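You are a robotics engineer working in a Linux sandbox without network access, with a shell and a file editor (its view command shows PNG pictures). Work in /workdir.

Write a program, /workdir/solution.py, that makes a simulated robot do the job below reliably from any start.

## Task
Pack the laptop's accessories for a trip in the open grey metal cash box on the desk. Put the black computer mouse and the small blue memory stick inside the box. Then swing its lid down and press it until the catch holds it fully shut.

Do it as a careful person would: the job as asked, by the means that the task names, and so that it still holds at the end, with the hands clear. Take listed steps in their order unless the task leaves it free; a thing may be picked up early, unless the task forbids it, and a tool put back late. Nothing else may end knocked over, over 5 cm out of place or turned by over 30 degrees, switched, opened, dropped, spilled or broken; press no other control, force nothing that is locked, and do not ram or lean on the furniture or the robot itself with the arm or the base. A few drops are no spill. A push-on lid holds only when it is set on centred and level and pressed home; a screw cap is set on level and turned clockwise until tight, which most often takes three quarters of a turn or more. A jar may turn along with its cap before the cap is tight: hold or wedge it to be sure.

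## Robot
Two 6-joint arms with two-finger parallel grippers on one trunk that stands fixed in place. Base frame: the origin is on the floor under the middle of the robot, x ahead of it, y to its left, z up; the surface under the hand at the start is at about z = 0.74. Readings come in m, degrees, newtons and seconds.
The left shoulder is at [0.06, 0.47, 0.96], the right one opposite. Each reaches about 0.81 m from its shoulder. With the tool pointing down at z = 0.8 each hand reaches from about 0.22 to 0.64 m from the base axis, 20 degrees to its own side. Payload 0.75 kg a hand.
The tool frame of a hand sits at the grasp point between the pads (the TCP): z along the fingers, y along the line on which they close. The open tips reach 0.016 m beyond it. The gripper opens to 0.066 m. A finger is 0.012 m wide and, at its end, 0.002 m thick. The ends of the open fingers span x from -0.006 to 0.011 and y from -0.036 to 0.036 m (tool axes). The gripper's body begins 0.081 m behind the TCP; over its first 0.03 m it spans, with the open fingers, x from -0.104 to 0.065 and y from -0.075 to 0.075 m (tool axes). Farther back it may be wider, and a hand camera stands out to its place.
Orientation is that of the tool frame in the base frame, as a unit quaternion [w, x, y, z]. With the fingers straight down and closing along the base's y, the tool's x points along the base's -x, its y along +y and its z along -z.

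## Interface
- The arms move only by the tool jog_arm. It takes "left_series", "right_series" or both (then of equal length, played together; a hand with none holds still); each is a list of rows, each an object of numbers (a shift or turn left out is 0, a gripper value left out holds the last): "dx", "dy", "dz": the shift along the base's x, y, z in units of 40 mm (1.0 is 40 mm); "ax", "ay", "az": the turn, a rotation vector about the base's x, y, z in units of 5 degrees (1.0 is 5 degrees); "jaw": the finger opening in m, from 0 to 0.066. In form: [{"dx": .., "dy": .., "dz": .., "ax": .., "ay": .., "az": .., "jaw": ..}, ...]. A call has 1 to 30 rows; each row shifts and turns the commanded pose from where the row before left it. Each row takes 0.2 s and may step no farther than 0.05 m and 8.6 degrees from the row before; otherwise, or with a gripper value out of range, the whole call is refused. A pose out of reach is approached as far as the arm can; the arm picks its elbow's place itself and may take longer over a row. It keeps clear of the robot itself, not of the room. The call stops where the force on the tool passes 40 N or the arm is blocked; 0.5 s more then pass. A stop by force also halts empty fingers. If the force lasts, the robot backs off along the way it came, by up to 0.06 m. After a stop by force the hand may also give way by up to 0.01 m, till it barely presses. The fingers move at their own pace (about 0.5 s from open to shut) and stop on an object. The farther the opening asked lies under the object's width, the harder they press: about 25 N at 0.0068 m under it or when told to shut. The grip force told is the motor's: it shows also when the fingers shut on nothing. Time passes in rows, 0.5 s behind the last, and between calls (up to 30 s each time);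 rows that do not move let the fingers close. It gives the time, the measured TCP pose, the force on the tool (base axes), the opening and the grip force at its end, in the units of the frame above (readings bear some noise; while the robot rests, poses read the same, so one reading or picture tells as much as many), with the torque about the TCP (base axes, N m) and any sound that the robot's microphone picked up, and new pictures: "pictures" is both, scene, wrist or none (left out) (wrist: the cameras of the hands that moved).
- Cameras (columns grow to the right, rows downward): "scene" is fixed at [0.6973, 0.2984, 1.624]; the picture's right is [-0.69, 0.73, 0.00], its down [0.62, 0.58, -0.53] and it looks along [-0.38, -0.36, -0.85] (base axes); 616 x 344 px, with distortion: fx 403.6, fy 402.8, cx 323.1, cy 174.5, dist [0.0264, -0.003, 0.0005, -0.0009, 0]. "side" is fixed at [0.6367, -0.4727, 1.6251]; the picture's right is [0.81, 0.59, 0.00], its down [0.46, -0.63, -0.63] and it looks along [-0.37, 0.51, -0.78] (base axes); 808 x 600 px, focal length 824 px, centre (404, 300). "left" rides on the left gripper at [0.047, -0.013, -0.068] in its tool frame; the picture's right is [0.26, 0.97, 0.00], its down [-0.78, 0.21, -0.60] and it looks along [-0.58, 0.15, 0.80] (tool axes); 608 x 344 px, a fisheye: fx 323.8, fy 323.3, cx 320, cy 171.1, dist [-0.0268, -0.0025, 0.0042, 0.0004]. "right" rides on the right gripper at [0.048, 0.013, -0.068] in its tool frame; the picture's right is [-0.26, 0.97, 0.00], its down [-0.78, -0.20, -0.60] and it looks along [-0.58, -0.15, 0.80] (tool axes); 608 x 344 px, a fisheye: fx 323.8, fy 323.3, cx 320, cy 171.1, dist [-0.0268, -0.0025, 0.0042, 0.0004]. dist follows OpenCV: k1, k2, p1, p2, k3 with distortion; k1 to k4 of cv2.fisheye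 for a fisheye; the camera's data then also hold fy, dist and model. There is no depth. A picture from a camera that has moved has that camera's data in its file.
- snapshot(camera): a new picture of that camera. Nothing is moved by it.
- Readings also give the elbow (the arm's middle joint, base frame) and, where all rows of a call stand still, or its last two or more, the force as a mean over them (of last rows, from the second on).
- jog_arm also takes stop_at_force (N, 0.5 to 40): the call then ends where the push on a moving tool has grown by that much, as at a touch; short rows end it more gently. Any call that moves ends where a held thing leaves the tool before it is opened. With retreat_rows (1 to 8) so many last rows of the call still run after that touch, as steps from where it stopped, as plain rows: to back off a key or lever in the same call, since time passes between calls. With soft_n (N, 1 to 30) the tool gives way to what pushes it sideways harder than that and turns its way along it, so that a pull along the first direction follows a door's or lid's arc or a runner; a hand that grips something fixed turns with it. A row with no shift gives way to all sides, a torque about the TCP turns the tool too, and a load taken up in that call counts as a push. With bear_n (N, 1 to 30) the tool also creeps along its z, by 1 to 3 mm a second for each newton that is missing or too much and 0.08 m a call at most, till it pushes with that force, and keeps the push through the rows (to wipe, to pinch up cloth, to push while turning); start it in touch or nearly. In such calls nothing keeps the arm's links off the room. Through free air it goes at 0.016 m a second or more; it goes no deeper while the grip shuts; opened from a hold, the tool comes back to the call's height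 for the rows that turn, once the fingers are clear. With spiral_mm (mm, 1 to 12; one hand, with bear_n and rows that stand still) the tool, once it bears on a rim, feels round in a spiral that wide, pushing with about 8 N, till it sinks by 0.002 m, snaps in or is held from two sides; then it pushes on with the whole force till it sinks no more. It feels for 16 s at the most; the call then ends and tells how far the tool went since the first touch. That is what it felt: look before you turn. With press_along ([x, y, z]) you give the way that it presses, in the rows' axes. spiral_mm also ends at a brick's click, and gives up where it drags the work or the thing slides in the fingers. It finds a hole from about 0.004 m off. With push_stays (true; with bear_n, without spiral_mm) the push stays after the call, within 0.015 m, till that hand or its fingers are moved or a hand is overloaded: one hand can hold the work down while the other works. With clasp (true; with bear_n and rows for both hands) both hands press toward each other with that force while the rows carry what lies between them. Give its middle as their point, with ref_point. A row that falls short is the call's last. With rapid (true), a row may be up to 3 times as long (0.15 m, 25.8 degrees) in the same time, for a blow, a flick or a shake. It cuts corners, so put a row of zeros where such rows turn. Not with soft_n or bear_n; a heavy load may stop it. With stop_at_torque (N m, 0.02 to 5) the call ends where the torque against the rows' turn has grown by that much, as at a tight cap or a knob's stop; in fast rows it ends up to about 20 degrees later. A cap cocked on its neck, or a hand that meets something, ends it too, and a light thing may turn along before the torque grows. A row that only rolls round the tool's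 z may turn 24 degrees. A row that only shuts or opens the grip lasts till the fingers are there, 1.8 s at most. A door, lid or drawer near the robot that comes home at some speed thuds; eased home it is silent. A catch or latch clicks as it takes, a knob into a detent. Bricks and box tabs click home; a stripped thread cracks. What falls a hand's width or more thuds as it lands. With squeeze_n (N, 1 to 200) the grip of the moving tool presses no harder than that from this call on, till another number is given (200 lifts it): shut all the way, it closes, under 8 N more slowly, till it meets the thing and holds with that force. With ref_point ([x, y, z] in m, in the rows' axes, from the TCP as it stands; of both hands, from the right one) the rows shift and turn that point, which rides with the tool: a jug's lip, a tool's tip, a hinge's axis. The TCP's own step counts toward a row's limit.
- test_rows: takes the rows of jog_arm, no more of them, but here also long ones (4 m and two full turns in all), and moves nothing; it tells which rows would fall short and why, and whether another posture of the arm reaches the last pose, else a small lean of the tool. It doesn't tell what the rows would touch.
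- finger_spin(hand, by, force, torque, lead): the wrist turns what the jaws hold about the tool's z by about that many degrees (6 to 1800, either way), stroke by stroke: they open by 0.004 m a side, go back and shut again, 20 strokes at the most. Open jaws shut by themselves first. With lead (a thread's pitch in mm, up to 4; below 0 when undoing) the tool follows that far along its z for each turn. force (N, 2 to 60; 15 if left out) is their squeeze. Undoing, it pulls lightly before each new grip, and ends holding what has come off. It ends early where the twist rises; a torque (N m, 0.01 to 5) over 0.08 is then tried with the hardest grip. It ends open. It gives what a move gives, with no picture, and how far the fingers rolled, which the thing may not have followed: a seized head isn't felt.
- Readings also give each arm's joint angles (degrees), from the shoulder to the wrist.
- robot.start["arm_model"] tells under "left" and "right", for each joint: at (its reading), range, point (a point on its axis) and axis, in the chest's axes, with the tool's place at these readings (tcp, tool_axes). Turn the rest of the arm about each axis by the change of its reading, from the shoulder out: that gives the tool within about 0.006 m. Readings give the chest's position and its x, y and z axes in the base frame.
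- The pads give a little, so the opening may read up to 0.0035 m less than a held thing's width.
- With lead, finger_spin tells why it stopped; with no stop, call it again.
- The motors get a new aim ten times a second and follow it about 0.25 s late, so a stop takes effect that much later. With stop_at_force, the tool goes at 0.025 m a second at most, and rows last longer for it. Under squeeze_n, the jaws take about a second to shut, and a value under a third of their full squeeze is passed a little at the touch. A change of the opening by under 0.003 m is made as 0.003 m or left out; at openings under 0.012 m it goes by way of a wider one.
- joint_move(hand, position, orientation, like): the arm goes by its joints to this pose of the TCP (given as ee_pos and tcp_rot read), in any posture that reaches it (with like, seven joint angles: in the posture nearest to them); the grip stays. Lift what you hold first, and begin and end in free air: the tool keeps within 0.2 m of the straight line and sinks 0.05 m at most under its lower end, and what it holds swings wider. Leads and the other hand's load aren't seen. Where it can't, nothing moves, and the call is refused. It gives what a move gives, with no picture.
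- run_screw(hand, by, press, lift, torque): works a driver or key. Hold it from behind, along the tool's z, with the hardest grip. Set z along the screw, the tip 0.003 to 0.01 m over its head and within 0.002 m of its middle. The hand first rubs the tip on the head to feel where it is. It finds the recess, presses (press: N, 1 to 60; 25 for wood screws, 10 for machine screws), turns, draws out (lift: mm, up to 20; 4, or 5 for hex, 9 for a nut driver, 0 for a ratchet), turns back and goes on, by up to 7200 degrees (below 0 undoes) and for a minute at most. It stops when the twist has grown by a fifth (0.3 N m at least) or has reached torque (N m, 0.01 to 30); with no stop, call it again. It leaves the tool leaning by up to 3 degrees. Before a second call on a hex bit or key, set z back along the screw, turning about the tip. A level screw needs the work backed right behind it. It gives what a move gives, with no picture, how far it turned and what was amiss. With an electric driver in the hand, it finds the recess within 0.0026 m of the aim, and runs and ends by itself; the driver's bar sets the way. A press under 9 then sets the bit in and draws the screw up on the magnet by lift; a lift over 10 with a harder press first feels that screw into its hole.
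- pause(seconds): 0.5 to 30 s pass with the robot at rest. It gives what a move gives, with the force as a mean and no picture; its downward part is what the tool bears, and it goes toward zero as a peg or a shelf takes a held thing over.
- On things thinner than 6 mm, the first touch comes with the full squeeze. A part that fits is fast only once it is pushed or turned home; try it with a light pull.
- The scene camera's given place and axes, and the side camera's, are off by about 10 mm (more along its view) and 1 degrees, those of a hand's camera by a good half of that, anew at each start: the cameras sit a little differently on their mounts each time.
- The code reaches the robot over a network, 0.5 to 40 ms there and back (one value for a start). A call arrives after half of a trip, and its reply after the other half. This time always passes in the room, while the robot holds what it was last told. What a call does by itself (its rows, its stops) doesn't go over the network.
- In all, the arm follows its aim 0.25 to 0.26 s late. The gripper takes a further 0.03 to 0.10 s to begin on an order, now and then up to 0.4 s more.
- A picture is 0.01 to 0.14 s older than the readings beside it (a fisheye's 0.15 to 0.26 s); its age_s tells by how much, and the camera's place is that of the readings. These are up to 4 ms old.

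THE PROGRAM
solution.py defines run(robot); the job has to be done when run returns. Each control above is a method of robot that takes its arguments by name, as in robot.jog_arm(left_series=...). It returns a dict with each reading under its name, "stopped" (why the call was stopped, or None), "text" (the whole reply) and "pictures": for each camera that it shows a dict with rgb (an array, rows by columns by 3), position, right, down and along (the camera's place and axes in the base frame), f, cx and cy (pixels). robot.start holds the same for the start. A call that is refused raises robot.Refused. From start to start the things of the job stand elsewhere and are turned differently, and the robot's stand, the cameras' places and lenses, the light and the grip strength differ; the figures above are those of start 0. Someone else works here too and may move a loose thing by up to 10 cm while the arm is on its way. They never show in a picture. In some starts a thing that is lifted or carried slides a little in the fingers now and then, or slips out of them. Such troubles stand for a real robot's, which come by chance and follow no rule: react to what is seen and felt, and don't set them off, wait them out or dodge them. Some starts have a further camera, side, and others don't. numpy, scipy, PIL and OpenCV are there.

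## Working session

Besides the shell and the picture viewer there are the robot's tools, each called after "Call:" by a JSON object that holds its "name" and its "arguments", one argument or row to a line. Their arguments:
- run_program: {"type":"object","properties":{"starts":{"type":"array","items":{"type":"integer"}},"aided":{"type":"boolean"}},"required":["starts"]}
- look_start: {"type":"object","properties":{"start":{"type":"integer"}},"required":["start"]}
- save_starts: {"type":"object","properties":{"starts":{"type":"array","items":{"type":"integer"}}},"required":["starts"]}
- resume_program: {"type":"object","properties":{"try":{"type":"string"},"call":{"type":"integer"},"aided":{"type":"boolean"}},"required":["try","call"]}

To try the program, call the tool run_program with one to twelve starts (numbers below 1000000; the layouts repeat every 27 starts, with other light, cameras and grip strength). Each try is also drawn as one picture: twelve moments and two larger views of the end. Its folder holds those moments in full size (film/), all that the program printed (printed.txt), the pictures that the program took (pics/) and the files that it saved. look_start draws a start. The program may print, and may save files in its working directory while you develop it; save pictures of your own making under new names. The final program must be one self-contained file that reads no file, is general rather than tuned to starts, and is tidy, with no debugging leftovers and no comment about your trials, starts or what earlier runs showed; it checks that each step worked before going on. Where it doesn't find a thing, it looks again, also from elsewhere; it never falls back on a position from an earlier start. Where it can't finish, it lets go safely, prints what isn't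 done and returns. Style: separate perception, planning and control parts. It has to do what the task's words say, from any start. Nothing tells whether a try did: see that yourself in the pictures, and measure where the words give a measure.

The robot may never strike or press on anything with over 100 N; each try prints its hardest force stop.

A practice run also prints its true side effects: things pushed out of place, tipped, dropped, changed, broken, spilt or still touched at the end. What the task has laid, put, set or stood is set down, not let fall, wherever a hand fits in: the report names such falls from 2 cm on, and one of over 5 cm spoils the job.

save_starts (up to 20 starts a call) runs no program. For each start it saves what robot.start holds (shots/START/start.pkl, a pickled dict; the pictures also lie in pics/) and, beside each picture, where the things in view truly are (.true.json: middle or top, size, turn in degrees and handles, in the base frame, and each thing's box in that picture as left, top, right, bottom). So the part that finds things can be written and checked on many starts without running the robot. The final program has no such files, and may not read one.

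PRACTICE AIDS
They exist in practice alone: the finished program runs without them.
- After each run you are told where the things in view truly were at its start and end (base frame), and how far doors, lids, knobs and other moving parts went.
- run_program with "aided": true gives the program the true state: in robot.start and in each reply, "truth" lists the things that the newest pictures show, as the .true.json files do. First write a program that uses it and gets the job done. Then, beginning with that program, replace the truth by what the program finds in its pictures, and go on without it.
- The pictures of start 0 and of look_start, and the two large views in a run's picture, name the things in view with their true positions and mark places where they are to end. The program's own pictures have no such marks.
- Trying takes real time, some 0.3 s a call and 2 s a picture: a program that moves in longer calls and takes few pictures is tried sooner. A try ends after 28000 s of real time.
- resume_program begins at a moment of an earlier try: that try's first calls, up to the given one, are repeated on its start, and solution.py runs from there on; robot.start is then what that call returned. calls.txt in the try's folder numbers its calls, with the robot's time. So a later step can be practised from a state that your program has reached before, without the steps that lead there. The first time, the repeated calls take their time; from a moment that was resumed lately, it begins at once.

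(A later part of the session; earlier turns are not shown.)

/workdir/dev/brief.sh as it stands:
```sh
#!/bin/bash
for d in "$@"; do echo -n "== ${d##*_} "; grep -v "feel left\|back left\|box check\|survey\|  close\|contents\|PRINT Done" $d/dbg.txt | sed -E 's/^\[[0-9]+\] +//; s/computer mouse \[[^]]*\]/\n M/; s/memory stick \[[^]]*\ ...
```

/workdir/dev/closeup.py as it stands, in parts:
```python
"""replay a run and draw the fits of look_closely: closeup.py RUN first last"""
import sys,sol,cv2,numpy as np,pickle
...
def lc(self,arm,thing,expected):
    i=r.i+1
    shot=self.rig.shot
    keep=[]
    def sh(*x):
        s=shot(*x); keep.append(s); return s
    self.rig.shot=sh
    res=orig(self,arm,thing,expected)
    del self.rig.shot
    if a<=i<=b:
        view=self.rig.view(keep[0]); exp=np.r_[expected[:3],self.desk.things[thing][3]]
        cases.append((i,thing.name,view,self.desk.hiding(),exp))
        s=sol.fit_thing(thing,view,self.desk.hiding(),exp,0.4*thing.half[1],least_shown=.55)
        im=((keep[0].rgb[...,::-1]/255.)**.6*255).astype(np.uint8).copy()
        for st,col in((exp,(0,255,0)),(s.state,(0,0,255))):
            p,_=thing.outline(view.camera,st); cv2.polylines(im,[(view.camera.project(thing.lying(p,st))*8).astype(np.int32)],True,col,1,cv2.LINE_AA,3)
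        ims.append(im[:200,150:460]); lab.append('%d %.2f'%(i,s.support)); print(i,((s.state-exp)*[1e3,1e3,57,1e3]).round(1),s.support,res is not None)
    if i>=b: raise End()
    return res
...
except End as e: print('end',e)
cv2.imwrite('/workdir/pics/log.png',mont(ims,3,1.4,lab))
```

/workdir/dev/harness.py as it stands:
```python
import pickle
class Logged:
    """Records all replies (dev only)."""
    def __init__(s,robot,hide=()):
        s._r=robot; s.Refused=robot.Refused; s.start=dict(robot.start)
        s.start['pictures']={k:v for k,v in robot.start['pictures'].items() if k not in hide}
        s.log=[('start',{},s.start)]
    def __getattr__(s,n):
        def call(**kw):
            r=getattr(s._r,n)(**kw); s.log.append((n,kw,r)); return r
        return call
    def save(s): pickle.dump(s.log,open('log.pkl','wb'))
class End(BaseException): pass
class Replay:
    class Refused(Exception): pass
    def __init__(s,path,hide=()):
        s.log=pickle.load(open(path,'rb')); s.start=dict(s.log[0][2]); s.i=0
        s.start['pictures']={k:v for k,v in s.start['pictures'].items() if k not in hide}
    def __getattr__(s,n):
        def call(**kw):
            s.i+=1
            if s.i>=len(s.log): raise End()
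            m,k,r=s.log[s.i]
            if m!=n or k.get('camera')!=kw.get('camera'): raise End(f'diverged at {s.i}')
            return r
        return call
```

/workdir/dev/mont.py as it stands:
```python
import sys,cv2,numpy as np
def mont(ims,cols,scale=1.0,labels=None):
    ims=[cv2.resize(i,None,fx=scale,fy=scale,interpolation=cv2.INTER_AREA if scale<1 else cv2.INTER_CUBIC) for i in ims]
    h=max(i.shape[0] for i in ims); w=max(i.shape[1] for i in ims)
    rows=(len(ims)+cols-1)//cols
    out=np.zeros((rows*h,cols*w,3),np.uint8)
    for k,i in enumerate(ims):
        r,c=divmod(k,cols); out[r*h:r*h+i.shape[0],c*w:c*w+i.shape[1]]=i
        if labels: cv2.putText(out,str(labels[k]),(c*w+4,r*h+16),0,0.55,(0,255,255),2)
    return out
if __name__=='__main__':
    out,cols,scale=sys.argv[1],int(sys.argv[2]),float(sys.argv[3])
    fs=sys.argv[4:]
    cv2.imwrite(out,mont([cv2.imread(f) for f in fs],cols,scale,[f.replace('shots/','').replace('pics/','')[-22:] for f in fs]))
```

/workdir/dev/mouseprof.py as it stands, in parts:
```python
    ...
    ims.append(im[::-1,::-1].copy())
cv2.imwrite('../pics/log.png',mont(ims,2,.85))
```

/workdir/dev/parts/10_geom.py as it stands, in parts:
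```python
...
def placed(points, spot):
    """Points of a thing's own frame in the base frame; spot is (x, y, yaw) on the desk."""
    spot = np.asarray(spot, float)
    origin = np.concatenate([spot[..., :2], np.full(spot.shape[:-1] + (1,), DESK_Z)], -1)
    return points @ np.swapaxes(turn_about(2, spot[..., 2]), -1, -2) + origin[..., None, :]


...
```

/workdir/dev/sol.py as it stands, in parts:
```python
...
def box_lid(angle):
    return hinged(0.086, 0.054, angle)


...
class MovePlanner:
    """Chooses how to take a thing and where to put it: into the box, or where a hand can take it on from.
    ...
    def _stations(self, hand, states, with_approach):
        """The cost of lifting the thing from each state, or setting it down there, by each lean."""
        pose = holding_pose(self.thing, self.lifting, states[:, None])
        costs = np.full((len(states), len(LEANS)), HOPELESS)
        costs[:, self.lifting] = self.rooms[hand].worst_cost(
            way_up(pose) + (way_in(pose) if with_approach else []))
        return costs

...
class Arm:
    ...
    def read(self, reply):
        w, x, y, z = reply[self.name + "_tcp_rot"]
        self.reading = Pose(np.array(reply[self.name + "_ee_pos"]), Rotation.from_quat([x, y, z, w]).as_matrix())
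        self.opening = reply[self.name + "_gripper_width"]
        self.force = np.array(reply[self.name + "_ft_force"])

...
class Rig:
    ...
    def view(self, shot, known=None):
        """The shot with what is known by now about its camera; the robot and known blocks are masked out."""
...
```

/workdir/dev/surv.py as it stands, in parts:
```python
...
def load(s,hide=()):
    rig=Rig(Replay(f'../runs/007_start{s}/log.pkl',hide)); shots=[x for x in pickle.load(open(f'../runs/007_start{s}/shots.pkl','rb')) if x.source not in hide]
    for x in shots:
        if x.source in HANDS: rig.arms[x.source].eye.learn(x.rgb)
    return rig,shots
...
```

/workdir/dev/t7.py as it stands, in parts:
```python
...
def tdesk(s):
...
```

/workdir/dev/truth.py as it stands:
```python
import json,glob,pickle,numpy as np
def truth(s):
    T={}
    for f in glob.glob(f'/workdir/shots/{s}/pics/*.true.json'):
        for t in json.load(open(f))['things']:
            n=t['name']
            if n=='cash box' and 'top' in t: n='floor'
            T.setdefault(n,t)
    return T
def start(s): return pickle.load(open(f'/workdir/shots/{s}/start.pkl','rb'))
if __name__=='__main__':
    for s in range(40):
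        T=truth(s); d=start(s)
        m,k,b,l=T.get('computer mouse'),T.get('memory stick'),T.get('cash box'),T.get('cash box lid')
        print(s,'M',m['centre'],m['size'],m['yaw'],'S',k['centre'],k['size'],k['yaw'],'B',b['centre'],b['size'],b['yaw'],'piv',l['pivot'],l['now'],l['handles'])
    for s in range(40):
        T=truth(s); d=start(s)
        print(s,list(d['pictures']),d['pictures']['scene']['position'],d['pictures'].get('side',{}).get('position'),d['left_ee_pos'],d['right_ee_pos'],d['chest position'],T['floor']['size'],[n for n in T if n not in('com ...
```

Call:
{"name": "run_program", "arguments": {
  "starts": [118,130,113,116,114,135]
}}

```text
start 118: the program ran to its end; ended at 272 s after 188 calls; force stops 0; side effects: none; picture: runs/018_start118/film.png
truly, at the start (base frame, m): computer mouse middle [0.426, 0.046, 0.757], turned 153.0 degrees; cash box top [0.371, -0.166, 0.744], turned -40.0 degrees; memory stick middle [0.321, 0.054, 0.744], turned -39.0 degrees; cash box lid middle [0.455, -0.066, 0.874], turned to 105.0 degrees (shut 0.0, open 105.0); cash box middle [0.371, -0.166, 0.766], turned -40.0 degrees; laptop enter key middle [0.407, 0.192, 0.757], slid to -0.0 (shut 0.0, open 0.001); laptop delete key middle [0.452, 0.188, 0.757], slid to -0.0 (shut 0.0, open 0.001); laptop period key middle [0.384, 0.238, 0.757], slid to -0.0 (shut 0.0, open 0.001); laptop semicolon key middle [0.407, 0.227, 0.757], slid to -0.0 (shut 0.0, open 0.001); laptop power button middle [0.482, 0.17, 0.757], slid to -0.0 (shut 0.0, open 0.001); laptop p key middle [0.429, 0.227, 0.757], slid to -0.0 (shut 0.0, open 0.001); laptop l key middle [0.407, 0.249, 0.757], slid to -0.0 (shut 0.0, open 0.001); laptop comma key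 middle [0.384, 0.261, 0.757], slid to -0.0 (shut 0.0, open 0.001); laptop zero key middle [0.452, 0.227, 0.757], slid to -0.0 (shut 0.0, open 0.001); laptop o key middle [0.429, 0.249, 0.757], slid to -0.0 (shut 0.0, open 0.001); ballpoint pen middle [0.611, 0.079, 0.818], turned 15.0 degrees
truly, at the end (base frame, m): computer mouse middle [0.336, -0.137, 0.761], turned 140.0 degrees; cash box top [0.371, -0.166, 0.744], turned -40.0 degrees; cash box lid middle [0.37, -0.168, 0.816], turned to -0.0 degrees (shut 0.0, open 105.0); tied cable hank middle [0.436, -0.776, 0.778], turned -29.0 degrees; tied cable hank middle [0.434, -0.772, 0.758], turned -34.0 degrees; letter rack middle [0.525, 0.725, 0.867], turned -90.0 degrees; laptop shift key middle [0.384, 0.445, 0.757], slid to -0.0 (shut 0.0, open 0.001); document envelope middle [0.494, 0.72, 0.775], turned -90.0 degrees; tied cable hank middle [0.37, -0.885, 0.763], turned -30.0 degrees
truly, parts that move: cash box lid turns from 0 (shut) to 105 (open) degrees: 105 at the start, -0 to 105 on the way, -0 at the end; laptop enter key slides from 0 (shut) to 1 (open) mm: -0 at the start, -0 to -0 on the way, -0 at the end; laptop delete key slides from 0 (shut) to 1 (open) mm: -0 at the start, -0 to -0 on the way, -0 at the end; laptop period key slides from 0 (shut) to 1 (open) mm: -0 at the start, -0 to -0 on the way, -0 at the end; laptop semicolon key slides from 0 (shut) to 1 (open) mm: -0 at the start, -0 to -0 on the way, -0 at the end; laptop power button slides from 0 (shut) to 1 (open) mm: -0 at the start, -0 to -0 on the way, -0 at the end; laptop p key slides from 0 (shut) to 1 (open) mm: -0 at the start, -0 to -0 on the way, -0 at the end; laptop l key slides from 0 (shut) to 1 (open) mm: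 -0 at the start, -0 to -0 on the way, -0 at the end
Done: the mouse and the memory stick are in the box and its lid is shut.

start 130: the program ran to its end; ended at 329 s after 247 calls; force stops 0; side effects: none; picture: runs/018_start130/film.png
truly, at the start (base frame, m): computer mouse middle [0.559, 0.126, 0.757], turned 158.0 degrees; cash box top [0.321, -0.072, 0.744], turned 4.0 degrees; memory stick middle [0.403, 0.128, 0.744], turned 113.0 degrees; cash box lid middle [0.312, 0.057, 0.874], turned to 105.0 degrees (shut 0.0, open 105.0); cash box middle [0.321, -0.072, 0.766], turned 4.0 degrees; laptop enter key middle [0.457, 0.242, 0.757], slid to -0.0 (shut 0.0, open 0.001); laptop period key middle [0.434, 0.288, 0.757], slid to -0.0 (shut 0.0, open 0.001); laptop semicolon key middle [0.457, 0.277, 0.757], slid to -0.0 (shut 0.0, open 0.001); laptop comma key middle [0.434, 0.311, 0.757], slid to -0.0 (shut 0.0, open 0.001); laptop delete key middle [0.502, 0.238, 0.757], slid to -0.0 (shut 0.0, open 0.001); laptop l key middle [0.457, 0.299, 0.757], slid to -0.0 (shut 0.0, open 0.001); laptop p key middle [0.479, 0.277, 0.757], slid to -0.0 (shut 0.0, open 0.001)
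truly, at the end (base frame, m): computer mouse middle [0.276, -0.078, 0.761], turned 165.0 degrees; cash box top [0.321, -0.072, 0.744], turned 4.0 degrees; memory stick middle [0.363, -0.063, 0.748], turned 137.0 degrees; cash box lid middle [0.321, -0.074, 0.816], turned to -0.0 degrees (shut 0.0, open 105.0); document envelope middle [0.544, 0.771, 0.962], turned -89.0 degrees; stuffed envelope middle [0.555, 0.776, 0.967], turned -93.0 degrees; agenda middle [0.552, 0.767, 0.947], turned -89.0 degrees; magazine middle [0.554, 0.772, 0.955], turned -89.0 degrees; report middle [0.553, 0.773, 0.937], turned -88.0 degrees; document envelope middle [0.541, 0.774, 0.895], turned -91.0 degrees; stuffed envelope middle [0.544, 0.785, 0.901], turned -87.0 degrees; tied cable hank middle [0.486, -0.726, 0.778], turned -29.0 degrees; report middle [0.554, 0.784, 0.885], turned -88.0 degrees; time book middle [0.553, 0.773, 0.875], turned -88.0 degrees; tied cable hank middle [0.42, -0.835, 0.763], turned -30.0 degrees; laptop shift key middle [0.434, 0.495, 0.757], slid to -0.0 (shut 0.0, open 0.001)
truly, parts that move: cash box lid turns from 0 (shut) to 105 (open) degrees: 105 at the start, -0 to 105 on the way, -0 at the end; laptop enter key slides from 0 (shut) to 1 (open) mm: -0 at the start, -0 to -0 on the way, -0 at the end; laptop period key slides from 0 (shut) to 1 (open) mm: -0 at the start, -0 to -0 on the way, -0 at the end; laptop semicolon key slides from 0 (shut) to 1 (open) mm: -0 at the start, -0 to -0 on the way, -0 at the end; laptop comma key slides from 0 (shut) to 1 (open) mm: -0 at the start, -0 to -0 on the way, -0 at the end; laptop delete key slides from 0 (shut) to 1 (open) mm: -0 at the start, -0 to -0 on the way, -0 at the end; laptop l key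 slides from 0 (shut) to 1 (open) mm: -0 at the start, -0 to -0 on the way, -0 at the end; laptop p key slides from 0 (shut) to 1 (open) mm: -0 at the start, -0 to -0 on the way, -0 at the end
Trying another place: the memory stick met something on its way down.
Done: the mouse and the memory stick are in the box and its lid is shut.

start 113: the program ran to its end; ended at 286 s after 203 calls; force stops 0; side effects: none; picture: runs/018_start113/film.png
truly, at the start (base frame, m): computer mouse middle [0.525, 0.114, 0.757], turned -78.0 degrees; cash box top [0.361, -0.122, 0.744], turned -55.0 degrees; memory stick middle [0.248, 0.178, 0.744], turned 128.0 degrees; cash box lid middle [0.468, -0.047, 0.874], turned to 105.0 degrees (shut 0.0, open 105.0); cash box middle [0.361, -0.122, 0.766], turned -55.0 degrees; laptop enter key middle [0.457, 0.242, 0.757], slid to -0.0 (shut 0.0, open 0.001); laptop period key middle [0.434, 0.288, 0.757], slid to -0.0 (shut 0.0, open 0.001); laptop semicolon key middle [0.457, 0.277, 0.757], slid to -0.0 (shut 0.0, open 0.001); laptop delete key middle [0.502, 0.238, 0.757], slid to -0.0 (shut 0.0, open 0.001); laptop comma key middle [0.434, 0.311, 0.757], slid to -0.0 (shut 0.0, open 0.001); laptop p key middle [0.479, 0.277, 0.757], slid to -0.0 (shut 0.0, open 0.001); laptop l key middle [0.457, 0.299, 0.757], slid to -0.0 (shut 0.0, open 0.001); laptop power button middle [0.532, 0.22, 0.757], slid to -0.0 (shut 0.0, open 0.001); laptop m key middle [0.434, 0.333, 0.757], slid to -0.0 (shut 0.0, open 0.001); laptop o key middle [0.479, 0.299, 0.757], slid to -0.0 (shut 0.0, open 0.001); laptop zero key middle [0.502, 0.277, 0.757], slid to -0.0 (shut 0.0, open 0.001)
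truly, at the end (base frame, m): computer mouse middle [0.326, -0.067, 0.761], turned -83.0 degrees; memory stick middle [0.394, -0.165, 0.748], turned -21.0 degrees; cash box lid middle [0.359, -0.123, 0.816], turned to -0.0 degrees (shut 0.0, open 105.0); document envelope middle [0.544, 0.771, 0.962], turned -89.0 degrees; stuffed envelope middle [0.555, 0.776, 0.967], turned -93.0 degrees; agenda middle [0.552, 0.767, 0.947], turned -89.0 degrees; magazine middle [0.554, 0.772, 0.955], turned -89.0 degrees; report middle [0.553, 0.773, 0.937], turned -88.0 degrees; document envelope middle [0.541, 0.774, 0.895], turned -91.0 degrees; stuffed envelope middle [0.544, 0.785, 0.901], turned -87.0 degrees; report middle [0.554, 0.784, 0.885], turned -88.0 degrees; time book middle [0.553, 0.773, 0.875], turned -88.0 degrees; laptop shift key middle [0.434, 0.495, 0.757], slid to -0.0 (shut 0.0, open 0.001); tied cable hank middle [0.486, -0.726, 0.778], turned -29.0 degrees; tied cable hank middle [0.42, -0.835, 0.763], turned -30.0 degrees; laptop z key middle [0.434, 0.468, 0.757], slid to -0.0 (shut 0.0, open 0.001)
truly, parts that move: cash box lid turns from 0 (shut) to 105 (open) degrees: 105 at the start, -0 to 105 on the way, -0 at the end; laptop enter key slides from 0 (shut) to 1 (open) mm: -0 at the start, -0 to -0 on the way, -0 at the end; laptop period key slides from 0 (shut) to 1 (open) mm: -0 at the start, -0 to -0 on the way, -0 at the end; laptop semicolon key slides from 0 (shut) to 1 (open) mm: -0 at the start, -0 to -0 on the way, -0 at the end; laptop delete key slides from 0 (shut) to 1 (open) mm: -0 at the start, -0 to -0 on the way, -0 at the end; laptop comma key slides from 0 (shut) to 1 (open) mm: -0 at the start, -0 to -0 on the way, -0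 at the end; laptop p key slides from 0 (shut) to 1 (open) mm: -0 at the start, -0 to -0 on the way, -0 at the end; laptop l key slides from 0 (shut) to 1 (open) mm: -0 at the start, -0 to -0 on the way, -0 at the end
Done: the mouse and the memory stick are in the box and its lid is shut.

start 116: the program ran to its end; ended at 1127 s after 480 calls; force stops 0; side effects: none; picture: runs/018_start116/film.png
truly, at the start (base frame, m): computer mouse middle [0.534, 0.136, 0.757], turned -5.0 degrees; cash box top [0.42, -0.107, 0.744], turned 77.0 degrees; memory stick middle [0.272, 0.21, 0.744], turned -130.0 degrees; cash box lid middle [0.293, -0.078, 0.874], turned to 105.0 degrees (shut 0.0, open 105.0); cash box middle [0.42, -0.107, 0.766], turned 77.0 degrees; laptop enter key middle [0.457, 0.242, 0.757], slid to -0.0 (shut 0.0, open 0.001); laptop period key middle [0.434, 0.288, 0.757], slid to -0.0 (shut 0.0, open 0.001); laptop semicolon key middle [0.457, 0.277, 0.757], slid to -0.0 (shut 0.0, open 0.001); laptop comma key middle [0.434, 0.311, 0.757], slid to -0.0 (shut 0.0, open 0.001); laptop delete key middle [0.502, 0.238, 0.757], slid to -0.0 (shut 0.0, open 0.001); laptop l key middle [0.457, 0.299, 0.757], slid to -0.0 (shut 0.0, open 0.001); laptop p key middle [0.479, 0.277, 0.757], slid to -0.0 (shut 0.0, open 0.001); laptop m key middle [0.434, 0.333, 0.757], slid to -0.0 (shut 0.0, open 0.001); laptop o key middle [0.479, 0.299, 0.757], slid to -0.0 (shut 0.0, open 0.001); laptop k key middle [0.457, 0.322, 0.757], slid to -0.0 (shut 0.0, open 0.001); laptop zero key middle [0.502, 0.277, 0.757], slid to -0.0 (shut 0.0, open 0.001)
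truly, at the end (base frame, m): computer mouse middle [0.446, -0.067, 0.761], turned 107.0 degrees; cash box top [0.42, -0.107, 0.744], turned 77.0 degrees; memory stick middle [0.315, 0.131, 0.744], turned 40.0 degrees; cash box lid middle [0.293, -0.078, 0.874], turned to 105.0 degrees (shut 0.0, open 105.0); document envelope middle [0.544, 0.771, 0.962], turned -89.0 degrees; stuffed envelope middle [0.555, 0.776, 0.967], turned -93.0 degrees; agenda middle [0.552, 0.767, 0.947], turned -89.0 degrees; magazine middle [0.554, 0.772, 0.955], turned -89.0 degrees; report middle [0.553, 0.773, 0.937], turned -88.0 degrees; document envelope middle [0.541, 0.774, 0.895], turned -91.0 degrees; stuffed envelope middle [0.544, 0.785, 0.901], turned -87.0 degrees; tied cable hank middle [0.486, -0.726, 0.778], turned -29.0 degrees; report middle [0.554, 0.784, 0.885], turned -88.0 degrees; time book middle [0.553, 0.773, 0.875], turned -88.0 degrees; laptop shift key middle [0.434, 0.495, 0.757], slid to -0.0 (shut 0.0, open 0.001); tied cable hank middle [0.42, -0.835, 0.763], turned -30.0 degrees
truly, parts that move: cash box lid turns from 0 (shut) to 105 (open) degrees: 105 at the start, 105 to 105 on the way, 105 at the end; laptop enter key slides from 0 (shut) to 1 (open) mm: -0 at the start, -0 to -0 on the way, -0 at the end; laptop period key slides from 0 (shut) to 1 (open) mm: -0 at the start, -0 to -0 on the way, -0 at the end; laptop semicolon key slides from 0 (shut) to 1 (open) mm: -0 at the start, -0 to -0 on the way, -0 at the end; laptop comma key slides from 0 (shut) to 1 (open) mm: -0 at the start, -0 to -0 on the way, -0 at the end; laptop delete key slides from 0 (shut) to 1 (open) mm: -0 at the start, -0 to -0 on the way, -0 at the end; laptop l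 key slides from 0 (shut) to 1 (open) mm: -0 at the start, -0 to -0 on the way, -0 at the end; laptop p key slides from 0 (shut) to 1 (open) mm: -0 at the start, -0 to -0 on the way, -0 at the end
Trying again: the memory stick is not where it was expected.
Trying again: the memory stick is not where it was expected.
Trying again: the memory stick is not where it was expected.
Left for later: the memory stick was not found.
Trying again: the memory stick is not where it was expected.
Left for later: the memory stick was not found.
Trying again: the memory stick is not where it was expected.
Trying again: the memory stick is not where it was expected.
Left for later: the memory stick was not found.
Not done, since packing failed again and again: the memory stick is not in the box; the lid is not latched.

start 114: the program ran to its end; ended at 246 s after 161 calls; force stops 0; side effects: none; picture: runs/018_start114/film.png
truly, at the start (base frame, m): computer mouse middle [0.528, 0.09, 0.757], turned 177.0 degrees; cash box top [0.375, -0.127, 0.744], turned 122.0 degrees; memory stick middle [0.283, 0.113, 0.744], turned -93.0 degrees; cash box lid middle [0.265, -0.196, 0.874], turned to 105.0 degrees (shut 0.0, open 105.0); cash box middle [0.375, -0.127, 0.766], turned 122.0 degrees; laptop enter key middle [0.507, 0.192, 0.757], slid to -0.0 (shut 0.0, open 0.001); laptop period key middle [0.484, 0.238, 0.757], slid to -0.0 (shut 0.0, open 0.001); laptop semicolon key middle [0.507, 0.227, 0.757], slid to -0.0 (shut 0.0, open 0.001); laptop comma key middle [0.484, 0.261, 0.757], slid to -0.0 (shut 0.0, open 0.001); laptop l key middle [0.507, 0.249, 0.757], slid to -0.0 (shut 0.0, open 0.001); laptop m key middle [0.484, 0.283, 0.757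], slid to -0.0 (shut 0.0, open 0.001); laptop p key middle [0.529, 0.227, 0.757], slid to -0.0 (shut 0.0, open 0.001); laptop delete key middle [0.552, 0.188, 0.757], slid to -0.0 (shut 0.0, open 0.001); laptop k key middle [0.507, 0.272, 0.757], slid to -0.0 (shut 0.0, open 0.001); laptop o key middle [0.529, 0.249, 0.757], slid to -0.0 (shut 0.0, open 0.001); laptop n key middle [0.484, 0.306, 0.757], slid to -0.0 (shut 0.0, open 0.001)
truly, at the end (base frame, m): computer mouse middle [0.345, -0.096, 0.761], turned 84.0 degrees; cash box top [0.375, -0.127, 0.744], turned 122.0 degrees; memory stick middle [0.406, -0.177, 0.748], turned 105.0 degrees; cash box lid middle [0.377, -0.126, 0.816], turned to -0.0 degrees (shut 0.0, open 105.0); report middle [0.603, 0.723, 0.937], turned -88.0 degrees
truly, parts that move: cash box lid turns from 0 (shut) to 105 (open) degrees: 105 at the start, -0 to 105 on the way, -0 at the end; laptop enter key slides from 0 (shut) to 1 (open) mm: -0 at the start, -0 to -0 on the way, -0 at the end; laptop period key slides from 0 (shut) to 1 (open) mm: -0 at the start, -0 to -0 on the way, -0 at the end; laptop semicolon key slides from 0 (shut) to 1 (open) mm: -0 at the start, -0 to -0 on the way, -0 at the end; laptop comma key slides from 0 (shut) to 1 (open) mm: -0 at the start, -0 to -0 on the way, -0 at the end; laptop l key slides from 0 (shut) to 1 (open) mm: -0 at the start, -0 to -0 on the way, -0 at the end; laptop m key slides from 0 (shut) to 1 (open) mm: -0 at the start, -0 to -0 on the way, -0 at the end; laptop p key slides from 0 (shut) to 1 (open) mm: -0 at the start, -0 to -0 on the way, -0 at the end
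Done: the mouse and the memory stick are in the box and its lid is shut.

start 135: the program ran to its end; ended at 344 s after 221 calls; force stops 0; side effects: none; picture: runs/018_start135/film.png
truly, at the start (base frame, m): computer mouse middle [0.542, 0.091, 0.757], turned 85.0 degrees; cash box top [0.389, -0.156, 0.744], turned -18.0 degrees; memory stick middle [0.235, 0.067, 0.744], turned 132.0 degrees; cash box lid middle [0.43, -0.032, 0.874], turned to 105.0 degrees (shut 0.0, open 105.0); cash box middle [0.389, -0.156, 0.766], turned -18.0 degrees; laptop enter key middle [0.457, 0.242, 0.757], slid to -0.0 (shut 0.0, open 0.001); laptop period key middle [0.434, 0.288, 0.757], slid to -0.0 (shut 0.0, open 0.001); laptop semicolon key middle [0.457, 0.277, 0.757], slid to -0.0 (shut 0.0, open 0.001); laptop delete key middle [0.502, 0.238, 0.757], slid to -0.0 (shut 0.0, open 0.001); laptop p key middle [0.479, 0.277, 0.757], slid to -0.0 (shut 0.0, open 0.001); laptop comma key middle [0.434, 0.311, 0.757], slid to -0.0 (shut 0.0, open 0.001); laptop power button middle [0.532, 0.22, 0.757], slid to -0.0 (shut 0.0, open 0.001); laptop l key middle [0.457, 0.299, 0.757], slid to -0.0 (shut 0.0, open 0.001); laptop zero key middle [0.502, 0.277, 0.757], slid to -0.0 (shut 0.0, open 0.001); laptop o key middle [0.479, 0.299, 0.757], slid to -0.0 (shut 0.0, open 0.001); laptop m key middle [0.434, 0.333, 0.757], slid to -0.0 (shut 0.0, open 0.001)
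truly, at the end (base frame, m): computer mouse middle [0.353, -0.143, 0.761], turned 146.0 degrees; cash box top [0.389, -0.156, 0.744], turned -18.0 degrees; memory stick middle [0.449, -0.162, 0.748], turned 119.0 degrees; cash box lid middle [0.388, -0.158, 0.816], turned to -0.0 degrees (shut 0.0, open 105.0); document envelope middle [0.544, 0.771, 0.962], turned -89.0 degrees; stuffed envelope middle [0.555, 0.776, 0.967], turned -93.0 degrees; agenda middle [0.552, 0.767, 0.947], turned -89.0 degrees; magazine middle [0.554, 0.772, 0.955], turned -89.0 degrees; report middle [0.553, 0.773, 0.937], turned -88.0 degrees; document envelope middle [0.541, 0.774, 0.895], turned -91.0 degrees; stuffed envelope middle [0.544, 0.785, 0.901], turned -87.0 degrees; report middle [0.554, 0.784, 0.885], turned -88.0 degrees; time book middle [0.553, 0.773, 0.875], turned -88.0 degrees; laptop shift key middle [0.434, 0.495, 0.757], slid to -0.0 (shut 0.0, open 0.001); tied cable hank middle [0.486, -0.726, 0.778], turned -29.0 degrees; stuffed envelope middle [0.546, 0.778, 0.843], turned -91.0 degrees
truly, parts that move: cash box lid turns from 0 (shut) to 105 (open) degrees: 105 at the start, -0 to 105 on the way, -0 at the end; laptop enter key slides from 0 (shut) to 1 (open) mm: -0 at the start, -0 to -0 on the way, -0 at the end; laptop period key slides from 0 (shut) to 1 (open) mm: -0 at the start, -0 to -0 on the way, -0 at the end; laptop semicolon key slides from 0 (shut) to 1 (open) mm: -0 at the start, -0 to -0 on the way, -0 at the end; laptop delete key slides from 0 (shut) to 1 (open) mm: -0 at the start, -0 to -0 on the way, -0 at the end; laptop p key slides from 0 (shut) to 1 (open) mm: -0 at the start, -0 to -0 on the way, -0 at the end; laptop comma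 key slides from 0 (shut) to 1 (open) mm: -0 at the start, -0 to -0 on the way, -0 at the end; laptop power button slides from 0 (shut) to 1 (open) mm: -0 at the start, -0 to -0 on the way, -0 at the end
Trying again: the computer mouse is not where it was expected.
Done: the mouse and the memory stick are in the box and its lid is shut.
```

```bash
cd /workdir && sed -i 's/grep -v "feel left/grep -v "skim err\\|options\\|feel left/; s/cut -c1-420/cut -c1-330/' dev/brief.sh && bash dev/brief.sh runs/018_start{118,130,113,114,135}; grep -h "skim\|slide\|options" runs/018_start118/dbg.txt runs/018_start130/dbg.txt | cut -c1-150; grep -v "feel left" runs/018_start116/dbg.txt | cut -c1-150 | head -50
```

```text
== start118 
 M left [ 0. 18.] 333;touch short 0.6;slide [-0.032 0.035 -0.216 0. ];
 M left [24. 0.] 498;touch short -2.0;grip 0.0587;trial lift 12.4 0.0587;to in box;rests short 1.7 0.0587;
 S right [16. 9.] 141;touch short 2.0;grip 0.0174;trial lift 4.9 0.0172;to in box;rests short -1.0 0.0169;
 swing left;swung 1 [ 0. -4. -2.];press right;pressed 0 8.6 [ 1.2 2. 22.2];lid [([0.6 , 0.65, 0.63]), ([0.28, 0.37])];

== start130 
 M left [-16. -9.] 338;touch short -1.2;slide [-0.013 -0.029 0.041 0. ];
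 M left [-8. 0.] 339;touch short 1.2;grip 0.059;trial lift 2.2 0.059;to in box;rests short 3.6 0.059;
 S left [24. 0.] 112;touch short 1.4;grip 0.017;trial lift 15.0 0.017;to relay;rests short 5.6 0.017;
 S left [-16. 0.] 220;touch short 5.0;grip 0.017;trial lift 15.7 0.017;to in box;rests short 43.5 0.0171;PRINT Trying another place: the memory stick met something on its way down.;to in box;rests short 5.2 0.017;
 swing left;swung 1 [ 0. -5. 1.];press right;pressed 0 6.0 [ 0.6 0.4 22.6];lid [([0.72, 0.55, 0.6 ]), ([0.38])];

== start113 
 M left [-8. 0.] 282;touch short -1.4;grip 0.0588;trial lift 2.0 0.0588;to in box;rests short -1.2 0.0588;
 S left [0. 9.] 306;touch short -0.9;grip 0.0169;trial lift 19.7 0.0169;to relay;rests short -0.3 0.0169;
 S right [8. 0.] 300;touch short 4.6;grip 0.0169;trial lift 0.8 0.0168;to in box;rests short 2.8 0.0168;
 swing left;swung 1 [ 3. -5. 18.];press right;pressed 0 8.7 [ 1.7 2.1 19.9];lid [([0.62, 0.63, 0.78]), ([0.36, 0.37, 0.32])];

== start114 
 M left [16. 0.] 177;touch short -0.7;grip 0.0589;trial lift 1.5 0.0589;to in box;rests short 6.3 0.0583;
 S right [-24. 0.] 86;touch short -4.9;grip 0.017;trial lift 0.6 0.017;to in box;rests short 10.4 0.0167;
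 swing right;swung 1 [ 5. 4. -0.];press right;pressed 1 7.0 [ 2.4 4.5 19. ];lid [([0.57, 0.52, 0.64]), ([0.34])];

== start135 
 M left [-16. 0.] 266;touch short -0.9;grip 0.0588;trial lift 1.6 0.0588;to relay;rests short 2.8 0.0588;
 M right [-32. 0.] 380;PRINT Trying again: the computer mouse is not where it was expected.;
 M left [40. 0.] 23;touch short 1.1;grip 0.0588;trial lift 4.0 0.0588;to in box;rests short 8.2 0.0588;
 S right [-8. 0.] 133;touch short 4.0;grip 0.0168;trial lift 1.1 0.0168;to in box;rests short 4.0 0.0168;
 swing left;swung 1 [ 0. -4. 1.];press right;pressed 0 8.5 [-1.6 -1.4 23.1];lid [([0.64, 0.64, 0.69]), ([0.37, 0.43, 0.33])];

[19]   options [(np.float64(6.7), True)] 15.1
[43]  slide [-0.032  0.035 -0.216  0.   ]
[44]    skim err [ 0.2 -0.5 -0.6] trail -0.9 0.0568 [-8.3, 9.0, 1.5]
[45]    skim err [-6.1  5.8 -0.4] trail 1.9 0.0568 [1.2, 2.1, 4.1]
[46]    skim err [-9.3 10.  -0.3] trail 4.8 0.0568 [18.9, -17.9, 3.7]
[47]    skim err [-6.2  8.6 -0.4] trail 5.1 0.0568 [17.0, -15.6, 1.4]
[48]    skim err [-3.7  7.4 -0.2] trail 4.8 0.0568 [16.4, -16.6, 3.1]
[49]    skim err [-4.8  7.1 -0.2] trail 5.0 0.0568 [16.6, -16.3, 2.9]
[50]    skim err [-4.9  6.3 -0.6] trail 5.4 0.0568 [16.5, -15.8, 3.3]
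[54]   options [(np.float64(2.9), False)] 2.9
[100]   options [(np.float64(2.3), False)] 2.3
[19]   options [(np.float64(9.5), True)] 15.2
[38]  slide [-0.013 -0.029  0.041  0.   ]
[39]    skim err [-1.6  2.5  0.9] trail -1.4 0.0602 [6.0, -6.5, 2.4]
[40]    skim err [-4.2 -3.6  1. ] trail 1.5 0.0602 [19.8, -18.1, 3.6]
[41]    skim err [ -4.9 -11.5   0.9] trail 4.6 0.0602 [-11.3, 9.5, 5.4]
[42]    skim err [ -4.4 -11.6   0.7] trail 5.2 0.06 [-18.0, 16.7, 7.3]
[43]    skim err [-2.8 -7.5  0.6] trail 5.1 0.06 [-18.3, 17.8, 6.1]
[44]    skim err [-3.8 -8.3  0.7] trail 4.9 0.06 [-19.5, 21.4, 8.6]
[48]   options [(np.float64(2.6), False)] 2.6
[92]   options [(np.float64(6.8), False)] 6.8
[139]   options [(np.float64(4.7), False)] 4.7
[19] survey [ 0.422 -0.108  1.351] {'laptop': array([0.435, 0.361, 4.722]), 'mug': array([0.69 , 0.138, 0.011]), 'phone stand': array([ 0.655, -0.027,
[19]   options [(np.float64(3.1), False)] 3.1
[19] computer mouse [0.538 0.133 3.055 0.   ] left [24.  0.] 175
[24]   close [-6.2  0.4 -0.9  0. ] support 1.00
[27]   close [-73.  -48.6  -1.    0. ] support 0.81
[27]   options [(np.float64(3.9), False)] 3.9
[27] computer mouse [0.458 0.085 3.022 0.   ] left [0. 0.] 353
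[31]   close [4.8 0.4 1.2 0. ] support 1.00
[34]   close [1.3 2.7 0.2 0. ] support 1.00
[37]   close [-0.3 -0.2 -0.1  0. ] support 1.00
[47]   touch short 0.1
[49]   grip 0.0589
[51]   trial lift 2.4 0.0589
[52]  to [0.445 0.105 1.047 0.   ] relay
[56]   box check (array([ 0.5, -1.4,  0. ]), array([0.6 , 0.54]))
[70]   rests short 2.5 0.0585
[74]   close [-4.2  4.7 -4.9  0. ] support 1.00
[74]   options [(np.float64(1.8), False)] 1.8
[74] computer mouse [0.441 0.11  0.962 0.   ] left [24.  0.] 55
[79]   close [ 0.7 -2.5  0.2  0. ] support 1.00
[82]   close [-1.6 -0.5  0.2  0. ] support 1.00
[84]   close [ 1.1  0.5 -0.1  0. ] support 1.00
[93]   touch short 0.6
[95]   grip 0.0593
[97]   trial lift 5.2 0.0593
[98]  to [ 0.445 -0.067  1.874  0.004] in box
[103]   box check (array([-0.3, -2.1,  0.2]), array([0.6 , 0.61]))
[114]   rests short 3.0 0.0593
[118]   close [-0.8 -1.8  0.4  0. ] support 1.00
[118]   options [(np.float64(4.3), False)] 4.3
[118] memory stick [0.271 0.202 0.88  0.   ] left [0. 0.] 230
[123]   close [-3.  -0.9 -0.4  0. ] support 1.00
[126]   close [-1.6  1.8  0.1  0. ] support 1.00
[128]   close [ 0.1  1.  -0.1  0. ] support 1.00
[136]   touch short 0.3
[138]   grip 0.0171
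[140]   trial lift 19.7 0.0171
[141]  to [0.32  0.13  0.698 0.   ] relay
[146]   box check (array([-0.7, -4.5, -0.3]), array([0.56, 0.62]))
[158]   rests short 2.1 0.0171
[162]   close [ 0.4  3.6 -0.3  0. ] support 1.00
[162]   options [(np.float64(2.5), False)] 2.5
[162] memory stick [0.32  0.134 0.693 0.   ] right [-32.   9.] 40
[170] PRINT Trying again: the memory stick is not where it was expected.
[206]   options [(np.float64(3.8), False)] 3.8
[206] memory stick [0.323 0.129 0.708 0.   ] right [-32.   9.] 41
[213] PRINT Trying again: the memory stick is not where it was expected.
[239]   options [(np.float64(1.1), False)] 1.1
[239] memory stick [ 0.47  -0.341  1.002  0.   ] right [8. 0.] 57
[244] PRINT Trying again: the memory stick is not where it was expected.
```

```bash
cd /workdir && grep -n "not where" runs/018_start135/dbg.txt; python - <<'EOF'
import sys,pickle,cv2
sys.path.insert(0,'dev')
from mont import mont
ims=[];lab=[]
for run,a,b in(('116',163,182),('116',240,244),('135',70,84)):
    log=pickle.load(open(f'runs/018_start{run}/log.pkl','rb'))
    for i,(n,k,r) in enumerate(log):
        if a<=i<=b and n=='snapshot' and k['camera'] in('left','right'):
            ims.append(r['pictures'][k['camera']]['rgb'][...,::-1].copy()); lab.append(f"{run} {i} {k['camera']}")
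cv2.imwrite('pics/log.png',mont(ims,3,.75,lab))
EOF
```

```text
37:[72] PRINT Trying again: the computer mouse is not where it was expected.
```

View /workdir/pics/log.png

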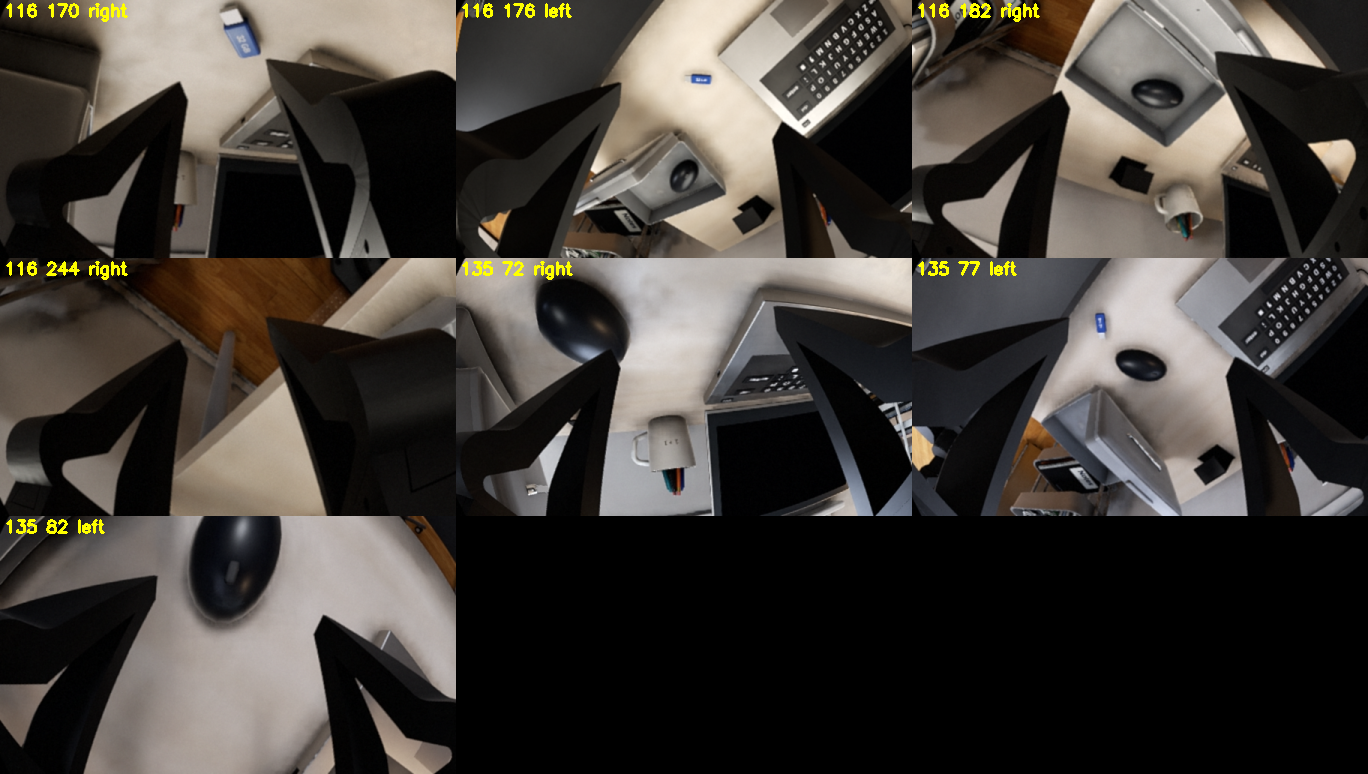

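```bash
cd /workdir/dev && python - <<'EOF'
s=open('closeup.py').read()
s=s.replace("        ims.append(im[:200,150:460])","        im[view.seen==0]//=2; sh=np.clip(thing.shade(view.rgb)*2,0,255).astype(np.uint8); ims.append(np.dstack([sh]*3)[:200,150:460]); lab.append('')\n        ims.append(im[:200,150:460])").replace("mont(ims,3,1.4,lab)","mont(ims,4,1.1,lab)")
open('closeup.py','w').write(s)
EOF
python closeup.py ../runs/018_start116 160 213
```

```text
162 [ 0.4  3.6 -0.3  0. ] 1.0 True
170 [ 6.5 10.5  1.4  0. ] 0.4583333333333333 False
Trying again: the memory stick is not where it was expected.
213 [ 4.8  2.9 -1.   0. ] 0.041666666666666664 False
end 
```

View /workdir/pics/log.png

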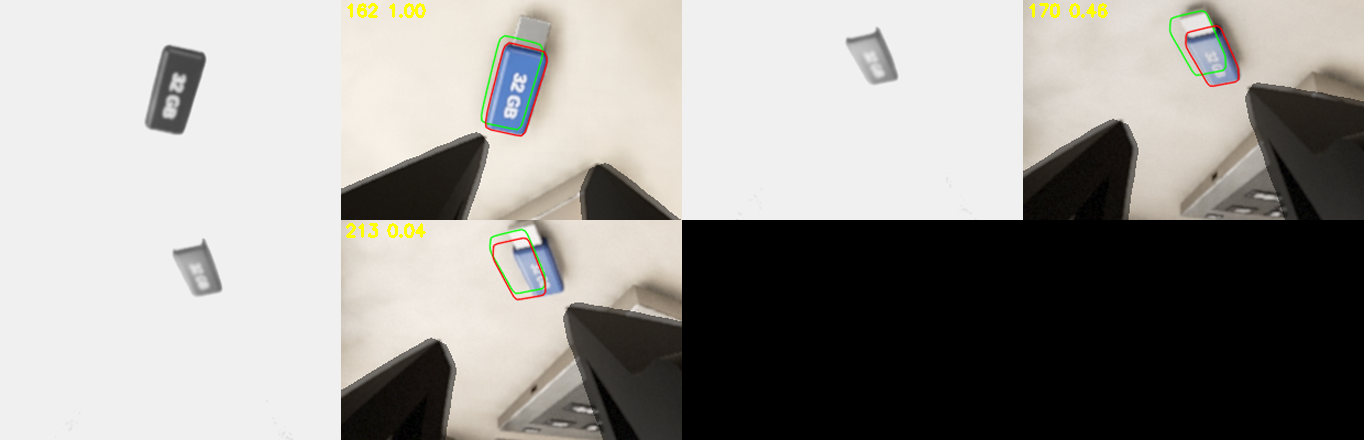

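```bash
cd /workdir/dev && grep -v "feel left\|close\|skim" ../runs/018_start130/dbg.txt | sed -n '11,32p' | cut -c1-150; cat > t10.py <<'EOF'
from t7 import *
import matplotlib; matplotlib.use('Agg'); import matplotlib.pyplot as plt
s=int(sys.argv[1]); d=tdesk(s); th=STICK
d.things[MOUSE]=np.r_[[float(x) for x in sys.argv[2:5]],.004]
P=MovePlanner(M,d,th,[]); fig,ax=plt.subplots(1,3,figsize=(15,5.5)); n=len(P.states)-len(P.outside)
def draw(a,S,c,t):
    key={}
    for x,v in zip(S,c): k=(round(x[0],4),round(x[1],4)); key[k]=min(key.get(k,1e9),v)
    K=np.array(list(key)); a.scatter(K[:,0],K[:,1],c=np.minimum(list(key.values()),6),vmin=0,vmax=6,s=25); a.set_title(t); a.axis('equal')
    for sh,sp in[(OPEN_BOX,d.box),*d.bystanders.items()]: F=placed(sh.footprint,sp)[[0,1,3,2,0]]; a.plot(F[:,0],F[:,1])
for a,h in zip(ax,HANDS):
    draw(a,P.states,np.r_[(P.onward[h][:n]+P.lean_cost).min(1),(P._stations(h,P.outside,True)+P.lean_cost).min(1)],h)
draw(ax[2],P.outside,P.slide_cost-P.SLIDE,'taking')
plt.tight_layout(); plt.savefig('../pics/log.png',dpi=80)
EOF
python t10.py 22 .276 -.078 2.88
```

```text
[71]  to [ 2.760e-01 -7.600e-02  6.101e+00  4.000e-03] in box
[77]   box check (array([0.3, 0. , 0. ]), array([0.67, 0.74]))
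[88]   rests short 3.6 0.059
[92]   options [(np.float64(6.8), False)] 6.8
[92] memory stick [0.396 0.132 1.956 0.   ] left [24.  0.] 112
[113]   touch short 1.4
[115]   grip 0.017
[117]   trial lift 15.0 0.017
[118]  to [0.27  0.155 0.698 0.   ] relay
[124]   box check (array([ 1.3, -0.2,  0.1]), array([0.67, 0.77]))
[135]   rests short 5.6 0.017
[139]   options [(np.float64(4.7), False)] 4.7
[139] memory stick [0.268 0.154 0.698 0.   ] left [-16.   0.] 220
[161]   touch short 5.0
[163]   grip 0.017
[165]   trial lift 15.7 0.017
[166]  to [ 2.650e-01 -1.250e-01  5.315e+00  4.000e-03] in box
[171]   box check (array([0.7, 0.3, 0. ]), array([0.66, 0.79]))
[176]   rests short 43.5 0.0171
[177] PRINT Trying another place: the memory stick met something on its way down.
[178]  to [ 3.650e-01 -5.700e-02  5.577e+00  4.000e-03] in box
[183]   box check (array([1.3, 0.3, 0.2]), array([0.57, 0.76]))Traceback (most recent call last):
  File "/workdir/dev/t10.py", line 2, in <module>
    import matplotlib; matplotlib.use('Agg'); import matplotlib.pyplot as plt
    ^^^^^^^^^^^^^^^^^
ModuleNotFoundError: No module named 'matplotlib'
```

View /workdir/pics/log.png

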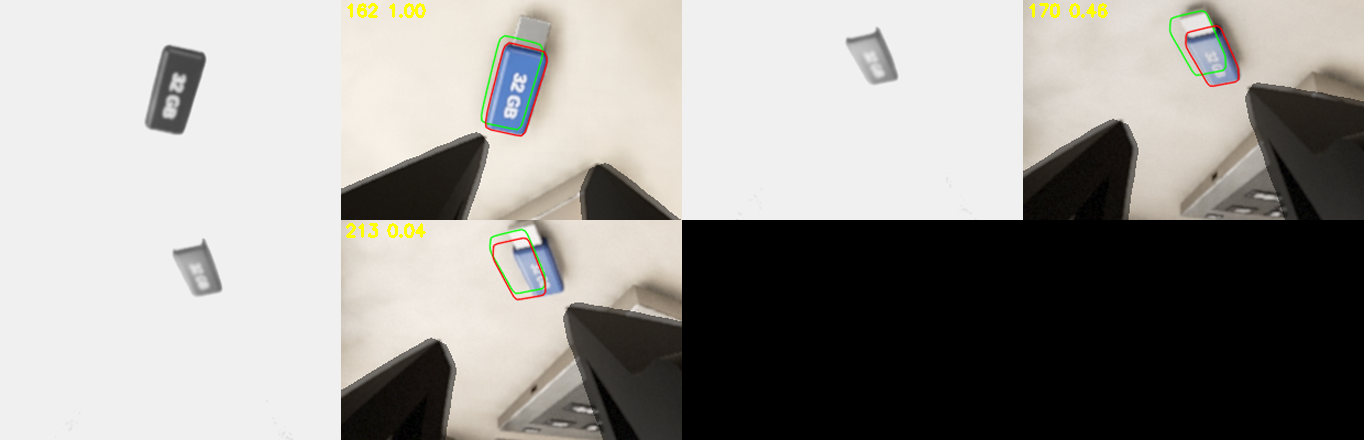

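```bash
cd /workdir/dev && cat > t10.py <<'EOF'
from t7 import *
s=int(sys.argv[1]); d=tdesk(s); th=STICK if len(sys.argv)>2 else MOUSE
if th is STICK: d.things[MOUSE]=np.r_[[float(x) for x in sys.argv[2:5]],.004]
P=MovePlanner(M,d,th,[]); n=len(P.states)-len(P.outside); ims=[]
px=lambda p:np.int32(np.round(np.c_[(p[:,0]-.15)*750,(.4-p[:,1])*750]))
def draw(S,c,t):
    key={}; im=np.full((520,450,3),255,np.uint8)
    for x,v in zip(S,c): k=(round(x[0],4),round(x[1],4)); key[k]=min(key.get(k,1e9),v)
    for q,v in zip(px(np.array(list(key))),key.values()): cv2.circle(im,q.tolist(),5,cv2.applyColorMap(np.uint8([[min(v,6)/6*255]]),cv2.COLORMAP_JET)[0,0].tolist(),-1)
    for sh,sp in[(OPEN_BOX,d.box),*d.bystanders.items()]: cv2.polylines(im,[px(placed(sh.footprint,sp)[[0,1,3,2]])],True,(0,0,0))
    cv2.polylines(im,[px(placed(box_lid(LID_OPEN)(np.array([-.124,.124]),.168,.02),d.box))],True,(0,0,255),2)
    cv2.putText(im,t,(5,20),0,.6,(0,0,0)); ims.append(im)
for h in HANDS: draw(P.states,np.r_[(P.onward[h][:n]+P.lean_cost).min(1),(P._stations(h,P.outside,True)+P.lean_cost).min(1)],h)
draw(P.outside,P.slide_cost-P.SLIDE,'taking')
cv2.imwrite('../pics/log.png',np.hstack(ims))
EOF
python t10.py 22 .276 -.078 2.88; grep "feel left" ../runs/018_start130/dbg.txt | grep "^\[17[2-6]"
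```

```text
[172]    feel left 75.7 step 9.0 moved 4.5 trail 2.1 side [ 0.   1.7 -0. ] F [2.9, -7.0, 4.8]
[173]    feel left 71.2 step 9.0 moved 7.6 trail 3.5 side [ 0.2  1.  -0. ] F [2.6, -6.3, 5.6]
[174]    feel left 63.6 step 9.0 moved 9.5 trail 3.0 side [ 0.6  0.4 -0. ] F [1.9, -4.9, 5.4]
[175]    feel left 54.1 step 9.0 moved 4.9 trail 7.1 side [ 0.1  1.9 -0. ] F [2.8, -5.9, 10.7]
[176]    feel left 49.2 step 9.0 moved 5.7 trail 10.4 side [-0.3  2.1 -0. ] F [4.2, -13.2, 10.4]
```

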